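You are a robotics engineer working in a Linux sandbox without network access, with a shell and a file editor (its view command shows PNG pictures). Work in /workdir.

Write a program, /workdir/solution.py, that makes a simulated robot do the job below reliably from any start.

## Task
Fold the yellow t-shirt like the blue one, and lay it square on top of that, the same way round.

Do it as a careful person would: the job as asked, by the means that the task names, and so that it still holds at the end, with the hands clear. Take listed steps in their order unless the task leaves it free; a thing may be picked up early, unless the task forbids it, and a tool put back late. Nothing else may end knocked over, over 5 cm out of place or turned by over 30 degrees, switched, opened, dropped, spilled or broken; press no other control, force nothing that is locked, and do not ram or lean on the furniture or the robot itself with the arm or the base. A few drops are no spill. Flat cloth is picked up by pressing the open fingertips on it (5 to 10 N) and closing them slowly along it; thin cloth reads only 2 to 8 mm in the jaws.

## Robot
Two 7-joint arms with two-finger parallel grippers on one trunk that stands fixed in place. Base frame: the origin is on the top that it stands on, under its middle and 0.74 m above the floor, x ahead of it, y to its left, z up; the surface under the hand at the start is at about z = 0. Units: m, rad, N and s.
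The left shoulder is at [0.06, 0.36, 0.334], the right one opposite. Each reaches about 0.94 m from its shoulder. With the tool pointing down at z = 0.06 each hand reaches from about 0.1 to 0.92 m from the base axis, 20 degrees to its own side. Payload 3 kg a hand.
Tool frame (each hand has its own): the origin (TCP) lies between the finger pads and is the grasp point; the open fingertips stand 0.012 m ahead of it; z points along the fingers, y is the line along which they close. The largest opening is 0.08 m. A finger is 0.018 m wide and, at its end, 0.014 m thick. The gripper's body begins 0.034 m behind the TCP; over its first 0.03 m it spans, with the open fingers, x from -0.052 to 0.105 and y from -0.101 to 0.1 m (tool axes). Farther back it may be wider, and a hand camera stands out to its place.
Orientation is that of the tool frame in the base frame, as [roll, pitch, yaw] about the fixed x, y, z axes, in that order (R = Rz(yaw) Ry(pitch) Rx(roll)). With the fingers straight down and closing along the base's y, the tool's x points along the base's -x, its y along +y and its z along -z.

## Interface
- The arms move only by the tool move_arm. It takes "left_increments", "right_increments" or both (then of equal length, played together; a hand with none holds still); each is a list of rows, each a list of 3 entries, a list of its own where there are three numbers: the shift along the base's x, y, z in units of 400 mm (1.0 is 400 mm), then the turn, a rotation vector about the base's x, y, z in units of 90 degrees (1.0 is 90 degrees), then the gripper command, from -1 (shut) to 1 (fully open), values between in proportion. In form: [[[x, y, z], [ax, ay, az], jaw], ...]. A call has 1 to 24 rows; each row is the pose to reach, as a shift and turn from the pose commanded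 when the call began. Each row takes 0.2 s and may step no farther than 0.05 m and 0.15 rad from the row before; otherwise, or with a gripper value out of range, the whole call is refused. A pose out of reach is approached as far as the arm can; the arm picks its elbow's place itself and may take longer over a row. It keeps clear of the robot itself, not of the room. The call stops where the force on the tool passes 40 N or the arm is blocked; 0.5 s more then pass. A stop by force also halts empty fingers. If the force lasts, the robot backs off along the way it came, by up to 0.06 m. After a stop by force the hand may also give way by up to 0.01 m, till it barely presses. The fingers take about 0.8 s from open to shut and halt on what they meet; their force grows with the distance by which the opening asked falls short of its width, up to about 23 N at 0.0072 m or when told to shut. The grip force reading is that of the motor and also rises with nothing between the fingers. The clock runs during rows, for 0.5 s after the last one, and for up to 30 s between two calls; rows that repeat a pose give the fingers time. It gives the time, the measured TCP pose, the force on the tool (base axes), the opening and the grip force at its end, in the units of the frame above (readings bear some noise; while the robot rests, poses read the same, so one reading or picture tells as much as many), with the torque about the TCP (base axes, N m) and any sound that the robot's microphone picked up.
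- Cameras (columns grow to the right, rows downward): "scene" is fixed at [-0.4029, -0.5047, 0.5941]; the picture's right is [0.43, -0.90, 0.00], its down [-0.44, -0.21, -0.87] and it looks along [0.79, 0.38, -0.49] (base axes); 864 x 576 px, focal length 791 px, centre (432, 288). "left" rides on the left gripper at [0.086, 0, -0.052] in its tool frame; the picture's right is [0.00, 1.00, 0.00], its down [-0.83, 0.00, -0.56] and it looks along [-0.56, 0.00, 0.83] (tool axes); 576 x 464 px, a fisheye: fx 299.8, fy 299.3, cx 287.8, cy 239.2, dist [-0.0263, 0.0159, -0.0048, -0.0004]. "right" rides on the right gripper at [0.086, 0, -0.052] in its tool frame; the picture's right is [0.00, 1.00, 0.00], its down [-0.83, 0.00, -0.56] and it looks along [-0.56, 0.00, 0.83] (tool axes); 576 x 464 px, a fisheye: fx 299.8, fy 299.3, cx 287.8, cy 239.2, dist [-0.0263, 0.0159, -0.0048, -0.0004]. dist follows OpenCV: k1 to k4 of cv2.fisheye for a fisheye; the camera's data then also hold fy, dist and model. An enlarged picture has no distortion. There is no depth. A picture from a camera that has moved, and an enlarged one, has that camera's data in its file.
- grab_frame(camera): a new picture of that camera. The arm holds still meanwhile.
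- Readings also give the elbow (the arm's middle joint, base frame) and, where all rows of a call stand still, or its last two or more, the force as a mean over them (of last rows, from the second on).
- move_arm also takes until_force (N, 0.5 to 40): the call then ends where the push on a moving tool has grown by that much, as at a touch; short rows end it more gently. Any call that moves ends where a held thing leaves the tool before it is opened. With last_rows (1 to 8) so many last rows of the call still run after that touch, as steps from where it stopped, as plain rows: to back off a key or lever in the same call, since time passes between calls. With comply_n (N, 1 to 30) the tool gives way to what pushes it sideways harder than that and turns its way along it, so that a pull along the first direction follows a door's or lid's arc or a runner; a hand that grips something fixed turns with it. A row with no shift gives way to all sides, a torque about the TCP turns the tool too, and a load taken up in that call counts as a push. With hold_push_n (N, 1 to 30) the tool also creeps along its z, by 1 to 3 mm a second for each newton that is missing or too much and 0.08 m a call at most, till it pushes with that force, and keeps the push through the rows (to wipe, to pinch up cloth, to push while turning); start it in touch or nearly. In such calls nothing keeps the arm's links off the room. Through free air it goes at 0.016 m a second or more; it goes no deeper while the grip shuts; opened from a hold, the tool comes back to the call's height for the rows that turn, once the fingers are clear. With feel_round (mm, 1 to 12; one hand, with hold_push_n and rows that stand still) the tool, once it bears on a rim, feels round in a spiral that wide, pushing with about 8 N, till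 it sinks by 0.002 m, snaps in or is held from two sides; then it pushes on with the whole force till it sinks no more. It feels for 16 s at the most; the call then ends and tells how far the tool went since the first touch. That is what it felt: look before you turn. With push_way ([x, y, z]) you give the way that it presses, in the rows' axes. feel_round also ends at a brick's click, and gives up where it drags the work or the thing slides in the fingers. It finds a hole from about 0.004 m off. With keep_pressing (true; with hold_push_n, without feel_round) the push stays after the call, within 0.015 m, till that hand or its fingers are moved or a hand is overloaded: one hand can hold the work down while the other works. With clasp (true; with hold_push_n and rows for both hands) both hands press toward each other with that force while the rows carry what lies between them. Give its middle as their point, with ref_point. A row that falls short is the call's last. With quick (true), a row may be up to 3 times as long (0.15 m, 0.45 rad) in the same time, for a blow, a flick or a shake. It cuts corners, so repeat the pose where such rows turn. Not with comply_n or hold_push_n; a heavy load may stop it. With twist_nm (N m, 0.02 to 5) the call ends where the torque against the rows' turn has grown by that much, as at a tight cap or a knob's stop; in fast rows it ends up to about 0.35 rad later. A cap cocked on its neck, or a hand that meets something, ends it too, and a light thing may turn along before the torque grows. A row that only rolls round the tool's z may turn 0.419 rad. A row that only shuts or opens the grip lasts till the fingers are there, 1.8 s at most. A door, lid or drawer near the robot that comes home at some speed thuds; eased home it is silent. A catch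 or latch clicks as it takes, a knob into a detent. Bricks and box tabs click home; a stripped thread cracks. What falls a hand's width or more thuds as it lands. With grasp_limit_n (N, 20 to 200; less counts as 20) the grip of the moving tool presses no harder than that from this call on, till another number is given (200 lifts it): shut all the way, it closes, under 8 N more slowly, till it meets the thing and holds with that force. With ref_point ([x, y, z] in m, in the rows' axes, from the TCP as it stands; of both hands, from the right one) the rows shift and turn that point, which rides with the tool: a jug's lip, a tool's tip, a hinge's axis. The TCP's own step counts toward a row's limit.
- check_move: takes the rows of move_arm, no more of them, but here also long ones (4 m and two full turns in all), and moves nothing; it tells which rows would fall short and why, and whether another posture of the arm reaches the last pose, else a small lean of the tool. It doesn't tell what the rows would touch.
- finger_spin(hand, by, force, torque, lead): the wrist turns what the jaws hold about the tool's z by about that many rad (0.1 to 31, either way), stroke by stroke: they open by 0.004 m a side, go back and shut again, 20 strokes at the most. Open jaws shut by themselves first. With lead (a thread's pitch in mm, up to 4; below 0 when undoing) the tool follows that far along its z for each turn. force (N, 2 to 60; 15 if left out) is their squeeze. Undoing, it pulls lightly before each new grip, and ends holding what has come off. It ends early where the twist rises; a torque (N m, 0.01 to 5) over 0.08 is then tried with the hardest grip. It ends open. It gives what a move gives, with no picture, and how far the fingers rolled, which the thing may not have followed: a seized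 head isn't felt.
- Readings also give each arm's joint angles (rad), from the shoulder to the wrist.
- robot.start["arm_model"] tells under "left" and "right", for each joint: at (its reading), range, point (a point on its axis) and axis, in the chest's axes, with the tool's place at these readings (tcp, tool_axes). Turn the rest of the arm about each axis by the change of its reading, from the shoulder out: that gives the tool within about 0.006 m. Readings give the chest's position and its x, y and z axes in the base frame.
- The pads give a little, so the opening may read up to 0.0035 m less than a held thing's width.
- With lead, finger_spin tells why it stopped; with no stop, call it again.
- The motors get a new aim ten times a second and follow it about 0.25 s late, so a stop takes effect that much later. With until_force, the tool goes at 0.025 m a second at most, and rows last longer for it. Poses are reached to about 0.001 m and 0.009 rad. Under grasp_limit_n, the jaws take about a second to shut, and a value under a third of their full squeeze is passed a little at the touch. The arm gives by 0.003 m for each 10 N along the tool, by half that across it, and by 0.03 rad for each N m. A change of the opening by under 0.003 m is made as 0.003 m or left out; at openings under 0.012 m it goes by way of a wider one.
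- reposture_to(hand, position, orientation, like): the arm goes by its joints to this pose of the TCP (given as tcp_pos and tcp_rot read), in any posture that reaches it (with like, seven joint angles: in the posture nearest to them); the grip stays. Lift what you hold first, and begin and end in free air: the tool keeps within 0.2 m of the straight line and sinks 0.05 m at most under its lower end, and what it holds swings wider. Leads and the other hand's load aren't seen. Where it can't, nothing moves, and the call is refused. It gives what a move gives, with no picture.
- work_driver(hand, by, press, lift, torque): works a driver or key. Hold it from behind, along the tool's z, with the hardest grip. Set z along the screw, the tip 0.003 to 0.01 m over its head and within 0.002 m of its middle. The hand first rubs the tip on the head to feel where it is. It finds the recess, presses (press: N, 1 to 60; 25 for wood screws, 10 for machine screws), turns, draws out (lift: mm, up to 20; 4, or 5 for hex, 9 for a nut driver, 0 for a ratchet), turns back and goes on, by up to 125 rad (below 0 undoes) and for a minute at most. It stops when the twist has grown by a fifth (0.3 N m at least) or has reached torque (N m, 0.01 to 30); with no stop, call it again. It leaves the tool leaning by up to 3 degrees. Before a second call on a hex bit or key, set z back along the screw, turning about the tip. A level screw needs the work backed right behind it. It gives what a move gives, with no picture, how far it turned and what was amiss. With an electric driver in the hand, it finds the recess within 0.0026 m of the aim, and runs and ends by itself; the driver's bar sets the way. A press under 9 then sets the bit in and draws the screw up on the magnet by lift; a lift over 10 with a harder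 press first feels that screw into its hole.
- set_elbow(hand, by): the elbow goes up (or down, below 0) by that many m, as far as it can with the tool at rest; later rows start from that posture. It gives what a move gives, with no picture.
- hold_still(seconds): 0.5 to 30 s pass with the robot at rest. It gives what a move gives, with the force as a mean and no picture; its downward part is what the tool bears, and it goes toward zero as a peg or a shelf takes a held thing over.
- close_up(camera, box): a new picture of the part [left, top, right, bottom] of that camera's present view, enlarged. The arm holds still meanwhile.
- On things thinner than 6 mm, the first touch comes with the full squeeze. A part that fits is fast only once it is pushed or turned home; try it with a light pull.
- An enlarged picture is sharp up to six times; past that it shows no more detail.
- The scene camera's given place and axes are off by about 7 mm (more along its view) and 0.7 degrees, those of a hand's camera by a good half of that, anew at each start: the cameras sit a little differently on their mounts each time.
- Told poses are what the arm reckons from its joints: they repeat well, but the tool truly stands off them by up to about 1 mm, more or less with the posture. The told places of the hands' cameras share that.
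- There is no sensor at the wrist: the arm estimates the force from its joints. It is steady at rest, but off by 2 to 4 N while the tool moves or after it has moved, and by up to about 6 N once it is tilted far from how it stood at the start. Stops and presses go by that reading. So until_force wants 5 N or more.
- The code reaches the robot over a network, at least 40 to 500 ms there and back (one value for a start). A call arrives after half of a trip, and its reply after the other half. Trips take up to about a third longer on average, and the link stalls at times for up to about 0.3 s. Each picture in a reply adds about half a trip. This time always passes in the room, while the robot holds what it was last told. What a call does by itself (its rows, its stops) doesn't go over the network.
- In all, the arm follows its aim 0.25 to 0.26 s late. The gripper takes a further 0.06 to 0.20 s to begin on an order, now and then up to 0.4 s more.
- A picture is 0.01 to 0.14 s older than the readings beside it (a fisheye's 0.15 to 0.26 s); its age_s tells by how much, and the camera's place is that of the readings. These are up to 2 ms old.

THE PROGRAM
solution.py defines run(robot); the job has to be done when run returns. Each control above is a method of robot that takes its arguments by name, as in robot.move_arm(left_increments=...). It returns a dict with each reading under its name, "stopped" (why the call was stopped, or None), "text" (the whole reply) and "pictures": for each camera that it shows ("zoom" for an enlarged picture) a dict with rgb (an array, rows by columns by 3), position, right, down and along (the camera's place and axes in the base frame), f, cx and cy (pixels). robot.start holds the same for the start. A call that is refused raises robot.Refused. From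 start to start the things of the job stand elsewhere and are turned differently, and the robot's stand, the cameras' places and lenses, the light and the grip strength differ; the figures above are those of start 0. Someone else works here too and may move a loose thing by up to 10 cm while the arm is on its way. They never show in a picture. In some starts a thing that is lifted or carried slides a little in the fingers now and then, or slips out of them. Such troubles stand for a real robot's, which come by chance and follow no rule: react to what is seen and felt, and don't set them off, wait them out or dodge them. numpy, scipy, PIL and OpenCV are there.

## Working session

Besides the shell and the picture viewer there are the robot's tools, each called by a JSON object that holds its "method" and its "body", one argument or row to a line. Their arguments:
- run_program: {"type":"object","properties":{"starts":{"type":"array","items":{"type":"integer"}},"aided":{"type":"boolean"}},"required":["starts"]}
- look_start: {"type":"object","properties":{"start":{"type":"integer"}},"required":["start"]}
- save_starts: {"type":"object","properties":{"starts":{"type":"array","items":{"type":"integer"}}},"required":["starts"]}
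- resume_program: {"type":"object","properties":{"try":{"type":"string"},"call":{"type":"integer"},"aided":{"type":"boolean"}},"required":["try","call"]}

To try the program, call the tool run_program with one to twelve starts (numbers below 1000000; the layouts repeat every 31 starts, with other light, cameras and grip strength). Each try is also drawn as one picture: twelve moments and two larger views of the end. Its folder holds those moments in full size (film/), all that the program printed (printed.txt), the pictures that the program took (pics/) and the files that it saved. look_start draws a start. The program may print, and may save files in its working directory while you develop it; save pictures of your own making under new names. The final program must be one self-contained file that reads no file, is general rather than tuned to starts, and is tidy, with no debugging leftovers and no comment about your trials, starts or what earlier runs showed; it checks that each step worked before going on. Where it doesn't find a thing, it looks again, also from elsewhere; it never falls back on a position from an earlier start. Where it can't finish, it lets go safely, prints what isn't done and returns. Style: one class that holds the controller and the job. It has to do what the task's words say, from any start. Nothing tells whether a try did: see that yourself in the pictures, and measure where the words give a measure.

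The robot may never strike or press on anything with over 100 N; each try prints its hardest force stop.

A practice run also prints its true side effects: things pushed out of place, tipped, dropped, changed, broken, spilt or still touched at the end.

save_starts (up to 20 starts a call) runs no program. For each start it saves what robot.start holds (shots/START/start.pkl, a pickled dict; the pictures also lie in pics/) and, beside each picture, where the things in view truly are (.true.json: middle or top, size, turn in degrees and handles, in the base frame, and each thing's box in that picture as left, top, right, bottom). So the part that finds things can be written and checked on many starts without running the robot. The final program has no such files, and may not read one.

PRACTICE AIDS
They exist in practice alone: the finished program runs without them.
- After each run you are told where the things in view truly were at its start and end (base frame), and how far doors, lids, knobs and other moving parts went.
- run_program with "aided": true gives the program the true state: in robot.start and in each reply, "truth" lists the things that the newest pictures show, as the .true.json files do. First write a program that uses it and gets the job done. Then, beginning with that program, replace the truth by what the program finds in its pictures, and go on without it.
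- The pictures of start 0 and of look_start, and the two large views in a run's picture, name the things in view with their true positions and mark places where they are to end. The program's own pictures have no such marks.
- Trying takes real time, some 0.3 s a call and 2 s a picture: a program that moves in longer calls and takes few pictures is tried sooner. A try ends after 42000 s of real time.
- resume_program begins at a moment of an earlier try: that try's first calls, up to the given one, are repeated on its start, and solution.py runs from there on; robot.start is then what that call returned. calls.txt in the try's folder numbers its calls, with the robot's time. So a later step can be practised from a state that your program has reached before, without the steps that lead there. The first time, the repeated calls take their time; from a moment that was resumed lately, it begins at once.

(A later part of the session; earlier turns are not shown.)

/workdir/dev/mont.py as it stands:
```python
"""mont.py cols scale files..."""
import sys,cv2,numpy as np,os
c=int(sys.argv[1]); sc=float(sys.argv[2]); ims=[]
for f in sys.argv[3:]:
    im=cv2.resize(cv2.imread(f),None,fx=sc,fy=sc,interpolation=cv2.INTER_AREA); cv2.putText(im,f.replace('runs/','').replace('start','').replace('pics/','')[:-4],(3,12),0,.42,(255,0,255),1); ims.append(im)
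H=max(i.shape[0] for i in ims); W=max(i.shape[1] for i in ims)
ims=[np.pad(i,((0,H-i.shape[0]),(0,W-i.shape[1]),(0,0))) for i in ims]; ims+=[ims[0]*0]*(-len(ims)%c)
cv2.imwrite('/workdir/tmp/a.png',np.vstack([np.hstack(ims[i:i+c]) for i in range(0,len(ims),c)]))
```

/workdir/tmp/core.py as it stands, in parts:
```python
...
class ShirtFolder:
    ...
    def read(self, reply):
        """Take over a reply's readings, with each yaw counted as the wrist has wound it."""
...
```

```bash
cd /workdir && ls runs/057_start161/v* runs/057_start167/v* runs/057_start143/v* | tr '\n' ' ' | sed 's/runs\/057_start//g'; grep -vE " (plan|press|faults|pinched|hanging|STOP)|<(left|right|scene)>|folded (blue|white)" runs/057_start143/log.txt | sed -e 's/ l:\[.*//' | cut -c1-170
```

```text
143/v01_tip.png 143/v02_tip.png 143/v03_slanting.png 143/v04_lie.png 143/v05_grips.png 143/v06_lie.png 143/v07_grips.png 143/v08_lie.png 143/v09_grips.png 143/v10_lie.png 143/v11_tip.png 143/v12_tip.png 143/v13_slanting.png 143/v14_tip.png 143/v15_tip.png 143/v16_tip.png 143/v17_slanting.png 143/v18_tip.png 143/v19_tip.png 143/v20_slanting.png 143/v21_tip.png 143/v22_tip.png 143/v23_slanting.png 161/v01_tip.png 161/v02_tip.png 161/v03_tip.png 161/v04_tip.png 161/v05_tip.png 161/v06_slanting.png 161/v07_tip.png 161/v08_tip.png 161/v09_tip.png 161/v10_slanting.png 161/v11_tip.png 161/v12_slanting.png 161/v13_lie.png 161/v14_grips.png 161/v15_lie.png 161/v16_fold.png 161/v17_strip.png 161/v18_half.png 161/v19_hem.png 161/v20_hem.png 161/v21_packet.png 161/v22_carry.png 161/v23_packet.png 161/v24_carry.png 161/v25_packet.png 161/v26_carry.png 161/v27_packet.png 161/v28_carry.png 167/v01_tip.png 167/v02_tip.png 167/v03_slanting.png 167/v04_lie.png 167/v05_grips.png 167/v06_lie.png 167/v07_grips.png 167/v08_lie.png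 167/v09_fold.png 167/v10_strip.png 167/v11_half.png 167/v12_hem.png 167/v13_hem.png 167/v14_packet.png 167/v15_tip.png 167/v16_tip.png 167/v17_slanting.png 167/v18_lie.png 167/v19_grips.png 167/v20_lie.png 167/v21_grips.png 167/v22_lie.png 167/v23_fold.png 167/v24_strip.png 167/v25_half.png 167/v26_hem.png 167/v27_hem.png 167/v28_packet.png 167/v29_carry.png 167/v30_packet.png 167/v31_square.png 167/v32_moved.png 167/v33_moved.png 167/v34_moved.png 167/v35_packet.png 167/v36_square.png    2.9     4 survey table=[ 0.6   -0.572  0.826] walls=[-0.2    0.6   -0.592  0.846] pile=[ 0.194 -0.155  0.458  0.216  0.183] shirt=[0.183 0.129]
  36.5   248 state
  41.9   319 tip
  59.1   516 state
  63.6   562 tip
  87.8   852 state
 104.2   983 survey table=[ 0.602 -0.572  0.826] walls=[-0.2    0.602 -0.592  0.846] pile=[ 0.195 -0.155  0.456  0.217  0.183] shirt=[0.311 0.331]
 104.2   986 slanting shape=[ 0.389  0.162  0.086 -0.227  0.102  1.042 -0.271  0.287] error=0.006 neck=1 wanted=1 over=0.043
 134.4  1362 state
 147.4  1480 lie shape=[ 0.117  0.134  0.142  0.115  0.344  0.413 -0.036  0.705] error=0.01 front=0.1
 147.4  1480 grips
 173.4  1719 state TROUBLE fold_side a pinch caught too little
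 178.5  1730 lie shape=[ 0.113  0.129  0.14   0.126  0.357  0.404 -0.092  0.636] error=0.008 front=0.098
 178.5  1730 grips
 206.6  2053 state
 219.0  2231 lie shape=[ 0.088  0.061  0.161  0.144  0.401  0.351 -0.064  0.791] error=0.009 front=0.858
 219.0  2231 grips
 250.1  2527 state
 263.2  2653 lie shape=[ 0.119  0.023  0.18   0.115  0.389  0.362  0.176 -0.149] error=0.011 front=0.178
 263.2  2653 state TROUBLE fold_side the shirt does not come to lie flat
 263.2  2656 survey table=[ 0.602 -0.57   0.828] walls=[-0.2    0.602 -0.59   0.848] pile=[ 0.195 -0.154  0.454  0.217  0.184] shirt=[0.333 0.369]
 284.4  2818 state
 289.4  2874 tip
 306.6  3060 state
 311.1  3107 tip
 331.9  3309 state
 349.7  3400 survey table=[ 0.602 -0.572  0.826] walls=[-0.2    0.602 -0.592  0.846] pile=[ 0.195 -0.154  0.456  0.217  0.184] shirt=[0.272 0.33 ]
 349.7  3403 slanting shape=[ 0.384  0.168  0.003 -0.111 -0.29   1.004  0.175  0.271] error=0.007 neck=-1 wanted=1 over=0.078
 374.5  3602 state
 379.2  3635 tip
 397.1  3770 state
 397.1  3770 state TROUBLE open_out the shirt slipped from the fingers
 407.8  3858 survey table=[ 0.6   -0.572  0.828] walls=[-0.2    0.6   -0.592  0.848] pile=[ 0.195 -0.154  0.456  0.216  0.183] shirt=[0.371 0.078]
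 431.1  3976 state
 435.6  4002 tip
 458.6  4178 state
 463.4  4219 tip
 483.0  4407 state
 496.5  4508 survey table=[ 0.602 -0.572  0.826] walls=[-0.2    0.602 -0.592  0.846] pile=[ 0.195 -0.154  0.454  0.216  0.183] shirt=[0.314 0.323]
 496.5  4511 slanting shape=[ 0.428  0.15   0.077 -0.197  0.016  1.028 -0.083  0.282] error=0.011 neck=-1 wanted=1 over=0.052
 522.7  4636 state
 527.1  4666 tip
 544.9  4799 state
 551.4  4878 state
 556.0  4916 tip
 581.9  5039 state
 599.4  5160 survey table=[ 0.602 -0.572  0.826] walls=[-0.2    0.602 -0.592  0.846] pile=[ 0.195 -0.154  0.452  0.217  0.183] shirt=[0.331 0.335]
 599.4  5163 slanting shape=[ 0.432  0.137  0.085 -0.21  -0.018  1.043 -0.087  0.281] error=0.007 neck=-1 wanted=1 over=0.036
 619.4  5300 state
 624.7  5356 tip
 648.9  5568 state
 653.6  5625 state
 658.1  5669 tip
 678.4  5885 state
 692.0  5996 survey table=[ 0.602 -0.572  0.826] walls=[-0.2    0.602 -0.592  0.846] pile=[ 0.195 -0.155  0.457  0.217  0.183] shirt=[0.317 0.379]
 695.0  6001 slanting shape=[ 0.358  0.2    0.074 -0.222  0.104  1.145 -0.259  0.283] error=0.007 neck=-1 wanted=1 over=0.038
 709.0  6080 enough
```

```bash
cd /workdir && show(){ awk -v a=$2 -v b=$3 '$1>=a && $1<=b' runs/$1/log.txt | grep -E " (slanting|state|pinched) |<(left|right)>" | sed -E -e 's/ q=\[[^]]*\]//g' -e 's/ F\[[^]]*\]//g' -e 's/([lr]):\[ *([-0-9.]+) +([-0-9.]+) +([-0-9.]+)[^]]*\]/\1(\2,\3,\4)/g' -e 's/ neck \[.*//' | cut -c1-175; }; show 057_start143 490 700
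```

```text
 496.5  4506 <left> cross -0.021 [[0.288, 0.582, 0.021], [0.384, 0.373, 0.015], [0.127, 0.125, 0.008], [0.505, 0.37, 0.001]]
 496.5  4511 slanting shape=[ 0.428  0.15   0.077 -0.197  0.016  1.028 -0.083  0.282] error=0.011 neck=-1 wanted=1 over=0.052
 517.6  4598 pinched l(0.379,0.341,0.52) w=0.0785 r(0.41,0.212,0.014) w=0.0036
 522.7  4635 <left> cross 0.004 [[0.356, 0.179, 0.15], [0.299, 0.143, 0.117], [0.425, 0.068, 0.265], [0.392, 0.101, 0.362]]
 522.7  4636 state l(0.4,0.419,0.34) w=0.0785 r(0.38,0.12,0.549) w=0.0036 length=0.45
 527.1  4666 <left> cross 0.013 [[0.374, 0.029, 0.008], [0.312, 0.039, 0.007], [0.443, -0.178, 0.014], [0.395, -0.198, 0.051]]
 538.8  4747 pinched l(0.382,0.022,0.014) w=0.0034 r(0.409,-0.19,0.24) w=0.0036
 544.9  4799 state l(0.42,0.287,0.369) w=0.0034 r(0.421,-0.151,0.369) w=0.0039 span=0.438
 551.4  4878 <right> cross 0.008 [[0.381, 0.063, 0.546], [0.294, 0.057, 0.296], [0.328, -0.012, 0.067], [0.43, 0.091, 0.211]]
 551.4  4878 state l(0.38,0.06,0.55) w=0.0034 r(0.401,-0.241,0.34) w=0.0796 length=0.516
 556.0  4916 <right> cross 0.005 [[0.411, 0.373, 0.302], [0.377, 0.434, 0.051], [0.325, 0.138, 0.004], [0.445, 0.352, 0.001]]
 572.8  4984 pinched l(0.41,0.37,0.306) w=0.0034 r(0.322,0.145,0.014) w=0.0039
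 581.9  5039 state l(0.42,0.289,0.37) w=0.0034 r(0.419,-0.239,0.367) w=0.0038 span=0.529
 599.4  5159 <left> cross -0.023 [[0.269, 0.604, 0.01], [0.395, 0.375, 0.005], [0.144, 0.137, 0.012], [0.52, 0.407, 0.001]]
 599.4  5163 slanting shape=[ 0.432  0.137  0.085 -0.21  -0.018  1.043 -0.087  0.281] error=0.007 neck=-1 wanted=1 over=0.036
 614.2  5240 pinched l(0.494,0.354,0.015) w=0.0023 r(0.38,-0.339,0.52) w=0.0787
 619.4  5300 <right> cross 0.013 [[0.444, 0.022, 0.226], [0.353, 0.151, 0.078], [0.33, 0.032, 0.125], [0.409, 0.07, 0.516]]
 619.4  5300 state l(0.38,0.06,0.549) w=0.0023 r(0.4,-0.24,0.34) w=0.0787 length=0.466
 624.7  5355 <right> cross -0.003 [[0.45, 0.303, 0.004], [0.384, 0.208, 0.001], [0.374, 0.16, 0.009], [0.438, 0.385, 0.223]]
 641.0  5493 pinched l(0.409,0.369,0.256) w=0.0023 r(0.374,0.168,0.014) w=0.0038
 648.9  5568 state l(0.42,0.288,0.369) w=0.0023 r(0.42,-0.177,0.369) w=0.0039 span=0.466
 653.6  5625 <left> cross 0.003 [[0.334, 0.148, 0.057], [0.33, 0.094, 0.214], [0.378, 0.116, 0.546], [0.469, 0.19, 0.095]]
 653.6  5625 state l(0.4,0.421,0.34) w=0.08 r(0.379,0.121,0.55) w=0.0038 length=0.52
 658.1  5668 <left> cross 0.007 [[0.358, -0.018, 0.002], [0.365, -0.179, 0.002], [0.409, -0.195, 0.306], [0.501, -0.054, 0.001]]
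 668.8  5787 pinched l(0.343,-0.013,0.017) w=0.0072 r(0.411,-0.191,0.31) w=0.0038
 678.4  5885 state l(0.421,0.288,0.366) w=0.0072 r(0.42,-0.22,0.37) w=0.0039 span=0.508
 692.0  5995 <left> cross -0.019 [[0.29, 0.585, 0.002], [0.413, 0.37, 0.002], [0.164, 0.138, 0.01], [0.481, 0.501, 0.008]]
 695.0  6001 slanting shape=[ 0.358  0.2    0.074 -0.222  0.104  1.145 -0.259  0.283] error=0.007 neck=-1 wanted=1 over=0.038
```

```bash
cd /workdir && d=runs/057_start143; python dev/mont.py 5 0.9 $d/v03* $d/v04* $d/v08* $d/v13* $d/v14* $d/v17* $d/v18* $d/v19* $d/v20* $d/v21* $d/v22* $d/v23* runs/057_start161/v16* runs/057_start161/v17* runs/057_start161/v22*
```

```text
(no output)
```

View /workdir/tmp/a.png

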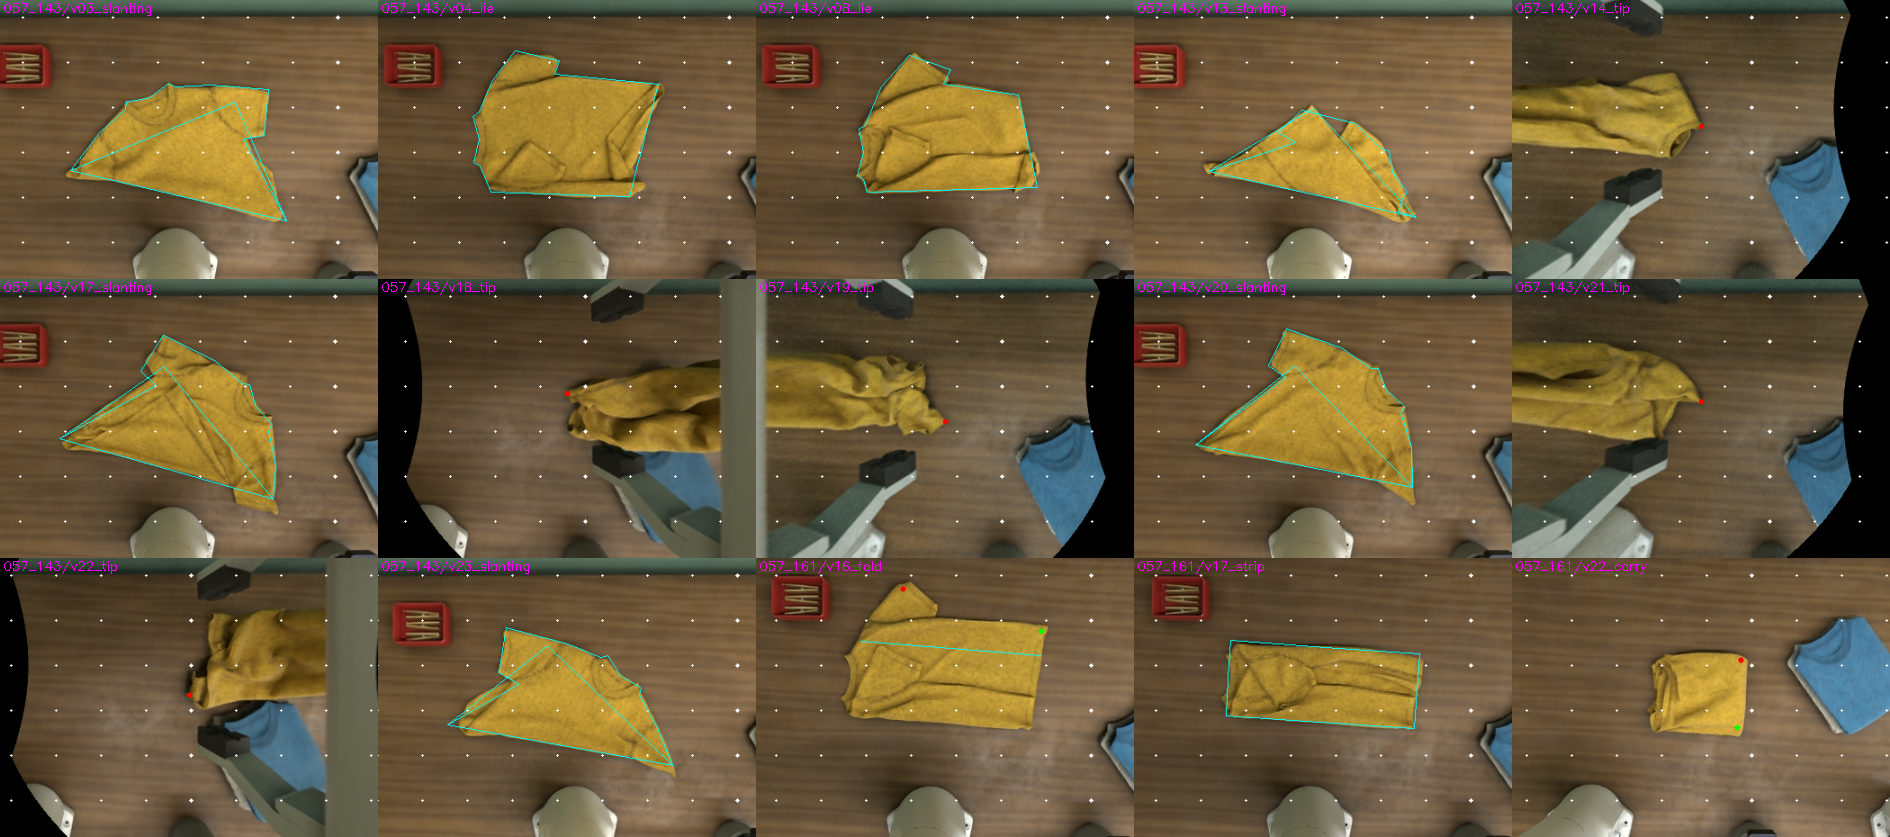

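```bash
cd /workdir && cat dev/seq.py | head -40; python dev/seq.py 054; python dev/seq.py 057
```

```text
"""one line per try: the sequence of steps"""
import sys,re,glob,numpy as np
for run in sys.argv[1:]:
  for d in sorted(glob.glob(f'/workdir/runs/{run}_start*')):
    o=[]
    for l in open(d+'/log.txt'):
        t=l.split()[0].split('.')[0]
        if m:=re.search(r' length=([\d.]+)',l): o.append('L'+m[1][2:4].ljust(2,'0'))
        elif m:=re.search(r' span=([\d.]+)',l): o.append('s'+m[1][2:5])
        elif m:=re.search(r'slanting shape=\[([^]]*)\] error=(\S+) neck=(\S+) wanted=(\S+)',l): s=np.array(m[1].split(),float); o.append(f"[{t} e{float(m[2])*1000:.0f} h{s[0]*100:.0f},{s[1]*100:.0f} c{s[2]*100:.0f},{s[3]*100:.0f} {'+' if m[3]==m[4] else '-'}]")
        elif m:=re.search(r' lie shape=\[([^]]*)\] error=(\S+) front=(\S+)',l): s=np.array(m[1].split(),float); o.append(f"({t} e{float(m[2])*1000:.0f} n{s[0]*1000:.0f} w{(s[1]+s[3])*1000:.0f} l{s[4]*1000:.0f},{s[5]*1000:.0f} {'F' if float(m[3])>.42 else 'B'})")
        elif 'TROUBLE' in l: o.append(f'!{t}:'+l.split('TROUBLE ')[1].split(' l:[')[0].split(' ',1)[1][-28:]+'!')
        elif ' strip ' in l: o.append('STRIP')
        elif ' folding ' in l: o.append(f'CARRY@{t}')
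    print(d.split('/')[-1].replace('start',''),' '.join(o))
054_101 L35 L43 s528 [107 e4 h42,17 c5,-18 +] s373 (156 e5 n110 w299 l407,423 B) s394 (197 e3 n77 w232 l424,438 F) s393 (239 e3 n91 w225 l429,440 B) STRIP CARRY@360 !396:e shirt is not folded neatly! L37 L52 s492 [489 e11 h43,23 c4,-9 +] L52 s455 L44 s443 L52 s503 [621 e9 h32,21 c7,-24 +] L52 s525 [696 e4 h45,18 c5,-17 +] s393 (741 e24 n33 w133 l444,342 B) !741:rt does not come to lie flat!
054_103 !23:a hand fell short of its way! L29 L52 s511 [157 e6 h44,14 c6,-20 +] s394 (205 e5 n104 w277 l418,442 F) s394 (246 e2 n79 w238 l432,441 B) STRIP !386:a pinch caught too little! !458:a pinch caught too little! CARRY@502 !508:a hand fell short of its way! !547:e shirt is not folded neatly! L37 L47 s446 L49 s509 [691 e22 h45,13 c3,-17 +]
054_108 L42 L47 s527 [97 e7 h39,17 c6,-23 +] s38 (144 e4 n107 w298 l411,423 B) s394 (185 e2 n91 w226 l428,439 F) s394 (226 e2 n90 w233 l429,438 B) STRIP CARRY@312 !389:e shirt is not folded neatly! L44 L45 s453 L52 s442 L48 s436 L46 s464 [581 e7 h38,18 c3,-8 +] L45 s477 L52 s492 [688 e7 h39,20 c1,-10 +] !719:a pinch caught too little! [726 e7 h38,20 c2,-11 +] s366 (773 e24 n155 w101 l370,323 B) !773:rt does not come to lie flat!
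054_111 L35 L52 s527 [99 e4 h42,16 c6,-21 +] s378 (142 e3 n109 w280 l409,434 B) s394 (185 e2 n80 w232 l431,436 F) s393 (225 e2 n85 w223 l430,436 B) STRIP CARRY@365
054_112 L42 L46 s438 L50 s428 L42 L52 s406 L44 s455 [205 e6 h42,16 c13,-16 +] s393 (247 e4 n115 w276 l415,428 B) s394 (287 e3 n79 w240 l428,431 F) s394 (326 e3 n82 w232 l423,440 B) STRIP CARRY@442 !480:e shirt is not folded neatly! L31 L49 s457 L52 s527 [603 e8 h39,22 c4,-12 +] L52 s524 [681 e5 h42,16 c5,-20 +] s391 (728 e5 n107 w253 l397,423 B) s394 (768 e8 n76 w286 l433,387 F) s356 (810 e7 n86 w209 l396,403 B)
054_114 L41 L49 s529 [95 e9 h39,16 c8,-21 +] s373 (140 e5 n104 w275 l395,426 B) s392 (182 e3 n90 w235 l424,437 F) s394 (224 e2 n89 w224 l425,439 B) STRIP CARRY@345 !385:s not of the blue one's size! L42 L44 s414 L50 s477 [496 e6 h38,16 c0,-12 +] L45 s501 [561 e9 h41,18 c2,-11 +] L52 s517 [630 e6 h41,17 c9,-21 +] s388 (685 e6 n120 w240 l387,428 F) s394 (724 e3 n87 w207 l419,431 B) STRIP !800:e shirt is not folded neatly!
054_116 L35 L51 s517 [95 e4 h44,14 c6,-20 +] s392 (140 e3 n108 w258 l418,424 B) s394 (181 e2 n76 w228 l422,435 F) s392 (223 e2 n83 w235 l429,431 B) STRIP CARRY@342
054_121 L37 !42: end did not reach the table! L44 L52 s487 [144 e10 h41,22 c3,-8 +] L52 s529 [215 e4 h41,17 c8,-21 +] s39 (261 e6 n113 w248 l391,428 F) s395 (301 e3 n76 w239 l435,426 B) STRIP !359:omething stands under a hand! STRIP CARRY@478 !499:a hand fell short of its way! !514:e shirt is not folded neatly! L32 L47 s448 L49 !600:no clear way for the arms!
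054_130 L38 L45 s42 L48 s436 L52 s513 [171 e5 h44,15 c3,-14 -] L46 s461 L52 s446 L49 s476 [308 e9 h38,13 c8,-26 -] L49 s507 [380 e8 h43,17 c10,-20 -] L47 s425 L52 s428 L52 s483 [501 e10 h33,18 c8,-23 +] L48 s443 L52 s512 [596 e11 h40,20 c1,-7 -] L52 s529 [672 e9 h41,16 c8,-20 -]
054_136 !11:a hand fell short of its way! L40 L50 s405 L48 s47 [123 e9 h43,16 c2,-10 +] L52 s469 L52 s5 [215 e7 h39,15 c7,-22 +] s35 (253 e9 n102 w228 l373,402 B) s394 (291 e3 n77 w213 l425,432 F) s394 (323 e3 n79 w233 l429,436 B) STRIP CARRY@429 !481:e shirt is not folded neatly! L26 L47 s475 L50 s43 L49 s458 [629 e4 h41,15 c5,-13 +] L43 s422 L47 s429
054_97 L35 L52 s512 [90 e6 h44,18 c5,-17 +] s393 (142 e4 n98 w293 l433,411 B) s394 (183 e5 n74 w231 l428,428 F) s394 (226 e4 n78 w220 l440,428 B) STRIP !254:des are not folded in neatly! L46 L48 s523 [361 e4 h43,16 c4,-18 +] s394 (418 e15 n107 w231 l391,363 B) s394 (463 e4 n78 w235 l423,438 F) s395 (506 e3 n83 w236 l431,437 B) STRIP CARRY@622 !672:s not of the blue one's size!
054_98 L41 L50 s528 [94 e8 h43,14 c8,-21 +] s374 (143 e4 n93 w263 l414,421 B) s394 (181 e3 n89 w231 l425,435 F) s393 (224 e3 n87 w224 l425,436 B) STRIP CARRY@330
057_124 L30 L50 s522 [97 e4 h43,18 c4,-15 +] s394 (151 e4 n103 w274 l409,435 F) s393 (189 e3 n80 w245 l426,423 B) STRIP CARRY@339
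057_134 L27 L52 s529 [100 e6 h45,15 c8,-22 +] s393 (143 e3 n102 w275 l422,435 F) s394 (182 e3 n87 w239 l430,431 B) STRIP CARRY@374
057_143 L31 L52 s528 [104 e6 h39,16 c9,-23 +] s331 (147 e10 n117 w249 l344,413 B) !173:a pinch caught too little! (178 e8 n113 w255 l357,404 B) s335 (219 e9 n88 w205 l401,351 F) s352 (263 e11 n119 w138 l389,362 B) !263:rt does not come to lie flat! L39 L46 s491 [349 e7 h38,17 c0,-11 -] L42 s46 !397:irt slipped from the fingers! L44 L52 s529 [496 e11 h43,15 c8,-20 -] L45 s438 L51 s529 [599 e7 h43,14 c8,-21 -] L46 s466 L52 s508 [695 e7 h36,20 c7,-22 -]
057_152 L35 L52 s419 !82:irt slipped from the fingers! L37 L49 s486 [197 e10 h39,22 c4,-11 +] L52 s513 [271 e4 h37,18 c7,-23 +] L52 s493 L52 s506 [374 e6 h43,15 c7,-20 +] s385 (421 e3 n111 w256 l421,429 B) s393 (465 e3 n79 w228 l430,427 F) s394 (505 e4 n91 w226 l429,431 B) STRIP !610:pose is now the measured one! CARRY@673
057_161 L37 L41 L45 s415 L44 s41 L52 s528 [216 e7 h42,17 c7,-21 -] L45 s435 L46 s477 L51 s501 [361 e10 h34,19 c7,-23 +] L49 s515 [445 e6 h42,18 c6,-18 +] s394 (496 e5 n107 w284 l415,441 F) s395 (541 e2 n84 w234 l421,437 B) STRIP !694:a pinch caught too little! !742:a pinch caught too little! !796:a pinch caught too little! !848:a pinch caught too little!
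057_167 L36 L50 s529 [103 e7 h41,17 c7,-21 +] s394 (154 e4 n111 w276 l417,431 B) s394 (195 e5 n79 w319 l430,400 F) s378 (236 e4 n94 w225 l431,413 B) STRIP !382:e shirt is not folded neatly! L30 L51 s495 [481 e5 h39,17 c7,-22 +] s346 (526 e4 n105 w270 l383,434 B) s393 (566 e3 n82 w232 l435,428 F) s394 (605 e3 n77 w210 l431,437 B) STRIP CARRY@731
```

```bash
cd /workdir && cat > dev/cpinch.py <<'EOF'
import glob,re,sys,numpy as np
vec=lambda l,k:np.array(re.search(k+r'[=:]\[([^]]*)',l)[1].split(),float)
for d in sorted(glob.glob('runs/0[3-9]*_start*')):
    if d[5:8]<sys.argv[1]: continue
    try: L=open(d+'/log.txt').read().splitlines()
    except: continue
    for i,l in enumerate(L):
        if ' carry ' in l and 'gaps' in l:
            nxt=next((j for j in range(i+1,len(L)) if ' carry ' in L[j]),len(L)); S=L[i:nxt]
            j=next((j for j,m in enumerate(S) if ' pinched ' in m),None)
            if j is None: continue
            p=S[j]; pr=next((m for m in S[:j][::-1] if ' press ' in m),None)
            if not pr or len(vec(pr,'z'))<2: continue
            w=np.array(re.findall(r'w=([\d.]+)',p),float)*1000; pk=next((m for m in S if ' packet ' in m),''); b=vec(next(m for m in L[:i][::-1] if ' packet ' in m),'box')
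            car=any(' folding ' in m for m in S); ck=next((m for m in S if ' check front' in m),'')
            l_,r_=vec(p,' l'),vec(p,' r')
            print(d[5:].replace('start','').ljust(8),'gap',(vec(l,'gaps')*1000).astype(int),'z',vec(pr,'z').round(1),'F',vec(pr,'push').round(0),'tilt',np.round([l_[4],r_[4]],1),'in %.0f'%(500*(b[4]-np.linalg.norm(l_[:2]-r_[:2]))),'W',w.round(1),('w%.3f '%vec(pk,'box')[4]+pk.split('] ')[1].replace('over=','o').replace('fill=','f') if pk else '') if car else 'DROPPED',re.search(r'rough=(\S{4})',ck)[0] if 'rough' in ck else '')
EOF
python dev/cpinch.py 033
```

```text
033_40   gap [36 40] z [18.8 19.2] F [2. 5.] tilt [ 0.7 -0.2] in 17 W [7.8 6.1] w0.169 o0.01 f1.013 rough=0.06
033_47   gap [36 36] z [20.1 17.7] F [8. 5.] tilt [-0.5 -0. ] in 16 W [8.1 8. ] w0.180 o0.016 f1.005 
033_55   gap [36 40] z [19.3 17.8] F [6. 4.] tilt [-0.5  0.1] in 16 W [8.6 7.6] w0.204 o0.017 f0.978 
034_37   gap [37 36] z [18.1 19.8] F [2. 8.] tilt [-0.2 -0.3] in 14 W [6.6 7.3] w0.198 o0.013 f1.0 
034_73   gap [36 37] z [18.8 19. ] F [3. 2.] tilt [-0.1 -0.4] in 16 W [7.  2.9] DROPPED 
034_73   gap [37 36] z [17.8 18.6] F [ 3. -0.] tilt [-0.2 -0.3] in 17 W [7.  3.8] w0.186 o0.017 f0.995 
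034_90   gap [36 46] z [18.3 19.4] F [4. 1.] tilt [0.  0.4] in 14 W [7.3 7. ] w0.194 o0.01 f1.01 
034_91   gap [37 36] z [20.9 22.5] F [6. 3.] tilt [-0.5  0. ] in 13 W [7.3 6.8] w0.180 o0.011 f1.009 rough=0.08
035_104  gap [36 41] z [17.6 19.7] F [4. 4.] tilt [-0.  -0.4] in 15 W [7.3 6.6] w0.195 o0.02 f1.022 
035_64   gap [36 44] z [19.4 20.3] F [2. 5.] tilt [-0.4  0.6] in 15 W [7.2 3. ] DROPPED 
035_64   gap [36 42] z [19.3 17.4] F [2. 4.] tilt [-0.5 -0.1] in 15 W [6.8 5. ] w0.183 o0.011 f1.01 rough=0.06
036_105  gap [36 44] z [19.2 18.2] F [4. 3.] tilt [-0.3 -0.2] in 15 W [4.3 6.7] w0.198 o0.017 f0.977 
036_93   gap [36 37] z [19.  16.7] F [4. 4.] tilt [-0.4  0. ] in 14 W [2.8 6.6] DROPPED 
036_93   gap [36 38] z [18.8 17. ] F [1. 5.] tilt [-0.5  0. ] in 14 W [4.6 5.9] w0.218 o0.036 f0.992 
036_95   gap [36 47] z [19.4 19.2] F [1. 3.] tilt [-0.4 -0. ] in 17 W [7.9 7.6] w0.136 o0.026 f0.947 
037_137  gap [43 38] z [20.6 19.7] F [8. 6.] tilt [-0.5  0.1] in 16 W [8.  7.5] w0.200 o0.017 f0.986 
037_57   gap [38 41] z [19.6 18.2] F [7. 1.] tilt [-0.  -0.4] in 14 W [5.1 4.7] DROPPED 
037_57   gap [47 47] z [19.4 17.1] F [2. 1.] tilt [-0.4  0. ] in 16 W [7.  6.2] w0.180 o0.008 f0.993 rough=0.11
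037_62   gap [38 40] z [18.3 19.3] F [4. 5.] tilt [ 0.  -0.4] in 17 W [7.3 7.5] w0.178 o0.012 f1.032 rough=0.11
037_65   gap [40 38] z [20.9 18.9] F [8. 0.] tilt [-0.5  0.5] in 12 W [10.1  6.7] w0.176 o0.008 f1.003 rough=0.08
037_69   gap [38 41] z [20.4 19.6] F [5. 5.] tilt [-0.4  0.5] in 15 W [8.5 7.4] w0.182 o0.016 f1.011 
037_71   gap [38 41] z [21.7 19. ] F [8. 4.] tilt [ 0.7 -0.1] in 15 W [8.3 7.5] w0.179 o0.021 f1.007 
037_78   gap [38 47] z [20.7 18.6] F [2. 3.] tilt [ 0.7 -0.2] in 15 W [8.4 8.7] w0.180 o0.008 f1.015 rough=0.06
037_84   gap [38 44] z [19.5 17.9] F [4. 4.] tilt [-0.5 -0. ] in 15 W [7.7 6.8] w0.175 o0.01 f1.022 rough=0.06
037_89   gap [38 41] z [19.9 20.3] F [5. 2.] tilt [-0.4  0.3] in 15 W [7.9 7.9] w0.185 o0.009 f1.007 rough=0.09
054_101  gap [38 40] z [19.9 22. ] F [3. 6.] tilt [ 0.  -0.5] in 17 W [9.  7.7] w0.202 o0.012 f0.986 
054_103  gap [42 38] z [19.1 18. ] F [3. 4.] tilt [-0.4 -0.1] in 16 W [4.9 4.5] DROPPED 
054_103  gap [50 47] z [19.7 17.5] F [3. 3.] tilt [-0.5 -0.1] in 17 W [7.4 5. ] DROPPED 
054_103  gap [56 57] z [18.1 19.2] F [1. 3.] tilt [ 0.1 -0.3] in 17 W [8.1 5.6] w0.170 o0.009 f0.992 
054_108  gap [38 40] z [19.2 18.9] F [0. 5.] tilt [ 0.6 -0.2] in 17 W [6.6 7.3] w0.183 o0.016 f1.018 
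054_111  gap [38 42] z [19.9 20.4] F [3. 4.] tilt [-0.4  0.6] in 16 W [8.6 7.7] w0.181 o0.011 f1.012 rough=0.09
054_112  gap [39 38] z [20.8 19.5] F [4. 5.] tilt [-0.4 -0. ] in 16 W [6.6 6.6] w0.171 o0.019 f1.008 
054_114  gap [38 44] z [19.2 18.9] F [3. 5.] tilt [ 0.7 -0.1] in 16 W [7.9 8.6] w0.186 o0.011 f1.013 rough=0.11
054_116  gap [38 40] z [19.9 20. ] F [4. 8.] tilt [-0.5  0.6] in 14 W [8.1 7.6] w0.174 o0.01 f1.021 rough=0.09
054_121  gap [38 43] z [17.  18.6] F [3. 3.] tilt [-0.  -0.4] in 13 W [6.8 6.8] w0.183 o0.02 f0.994 
054_136  gap [41 38] z [19.7 20.2] F [4. 7.] tilt [ 0.2 -0.4] in 16 W [8.4 6.3] w0.179 o0.02 f1.013 
054_97   gap [38 40] z [21.6 18.5] F [10.  2.] tilt [ 0.7 -0.2] in 15 W [8.7 6. ] w0.186 o0.01 f1.008 rough=0.13
054_98   gap [38 42] z [20.2 19.6] F [5. 4.] tilt [ 0.7 -0.1] in 15 W [7.2 8.4] w0.183 o0.01 f1.017 rough=0.08
057_124  gap [41 38] z [21.6 18.7] F [8. 3.] tilt [ 0.7 -0. ] in 19 W [6.5 8.3] w0.162 o0.011 f0.966 rough=0.08
057_134  gap [42 38] z [20.4 18.6] F [4. 2.] tilt [ 0.6 -0. ] in 14 W [7.3 7. ] w0.166 o0.012 f1.011 rough=0.11
057_152  gap [47 47] z [19.5 18.2] F [4. 2.] tilt [-0.3 -0.2] in 14 W [8.8 7.5] w0.172 o0.007 f1.01 rough=0.11
057_161  gap [40 38] z [18.5 17.8] F [2. 2.] tilt [-0.2 -0.2] in 13 W [3.5 6.1] DROPPED 
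057_161  gap [47 48] z [19.3 18. ] F [ 2. -2.] tilt [-0.3 -0.1] in 15 W [6.7 4.7] DROPPED 
057_161  gap [56 56] z [18.7 18.8] F [ 1. -1.] tilt [-0.2 -0.3] in 15 W [6.  5.2] DROPPED 
057_161  gap [67 65] z [20.4 22. ] F [1. 4.] tilt [-0.5  0.1] in 15 W [4.6 6.1] DROPPED 
057_167  gap [38 43] z [19.8 19.8] F [2. 5.] tilt [ 0.5 -0.5] in 17 W [7.6 8.7] w0.180 o0.008 f1.005 rough=0.12
```

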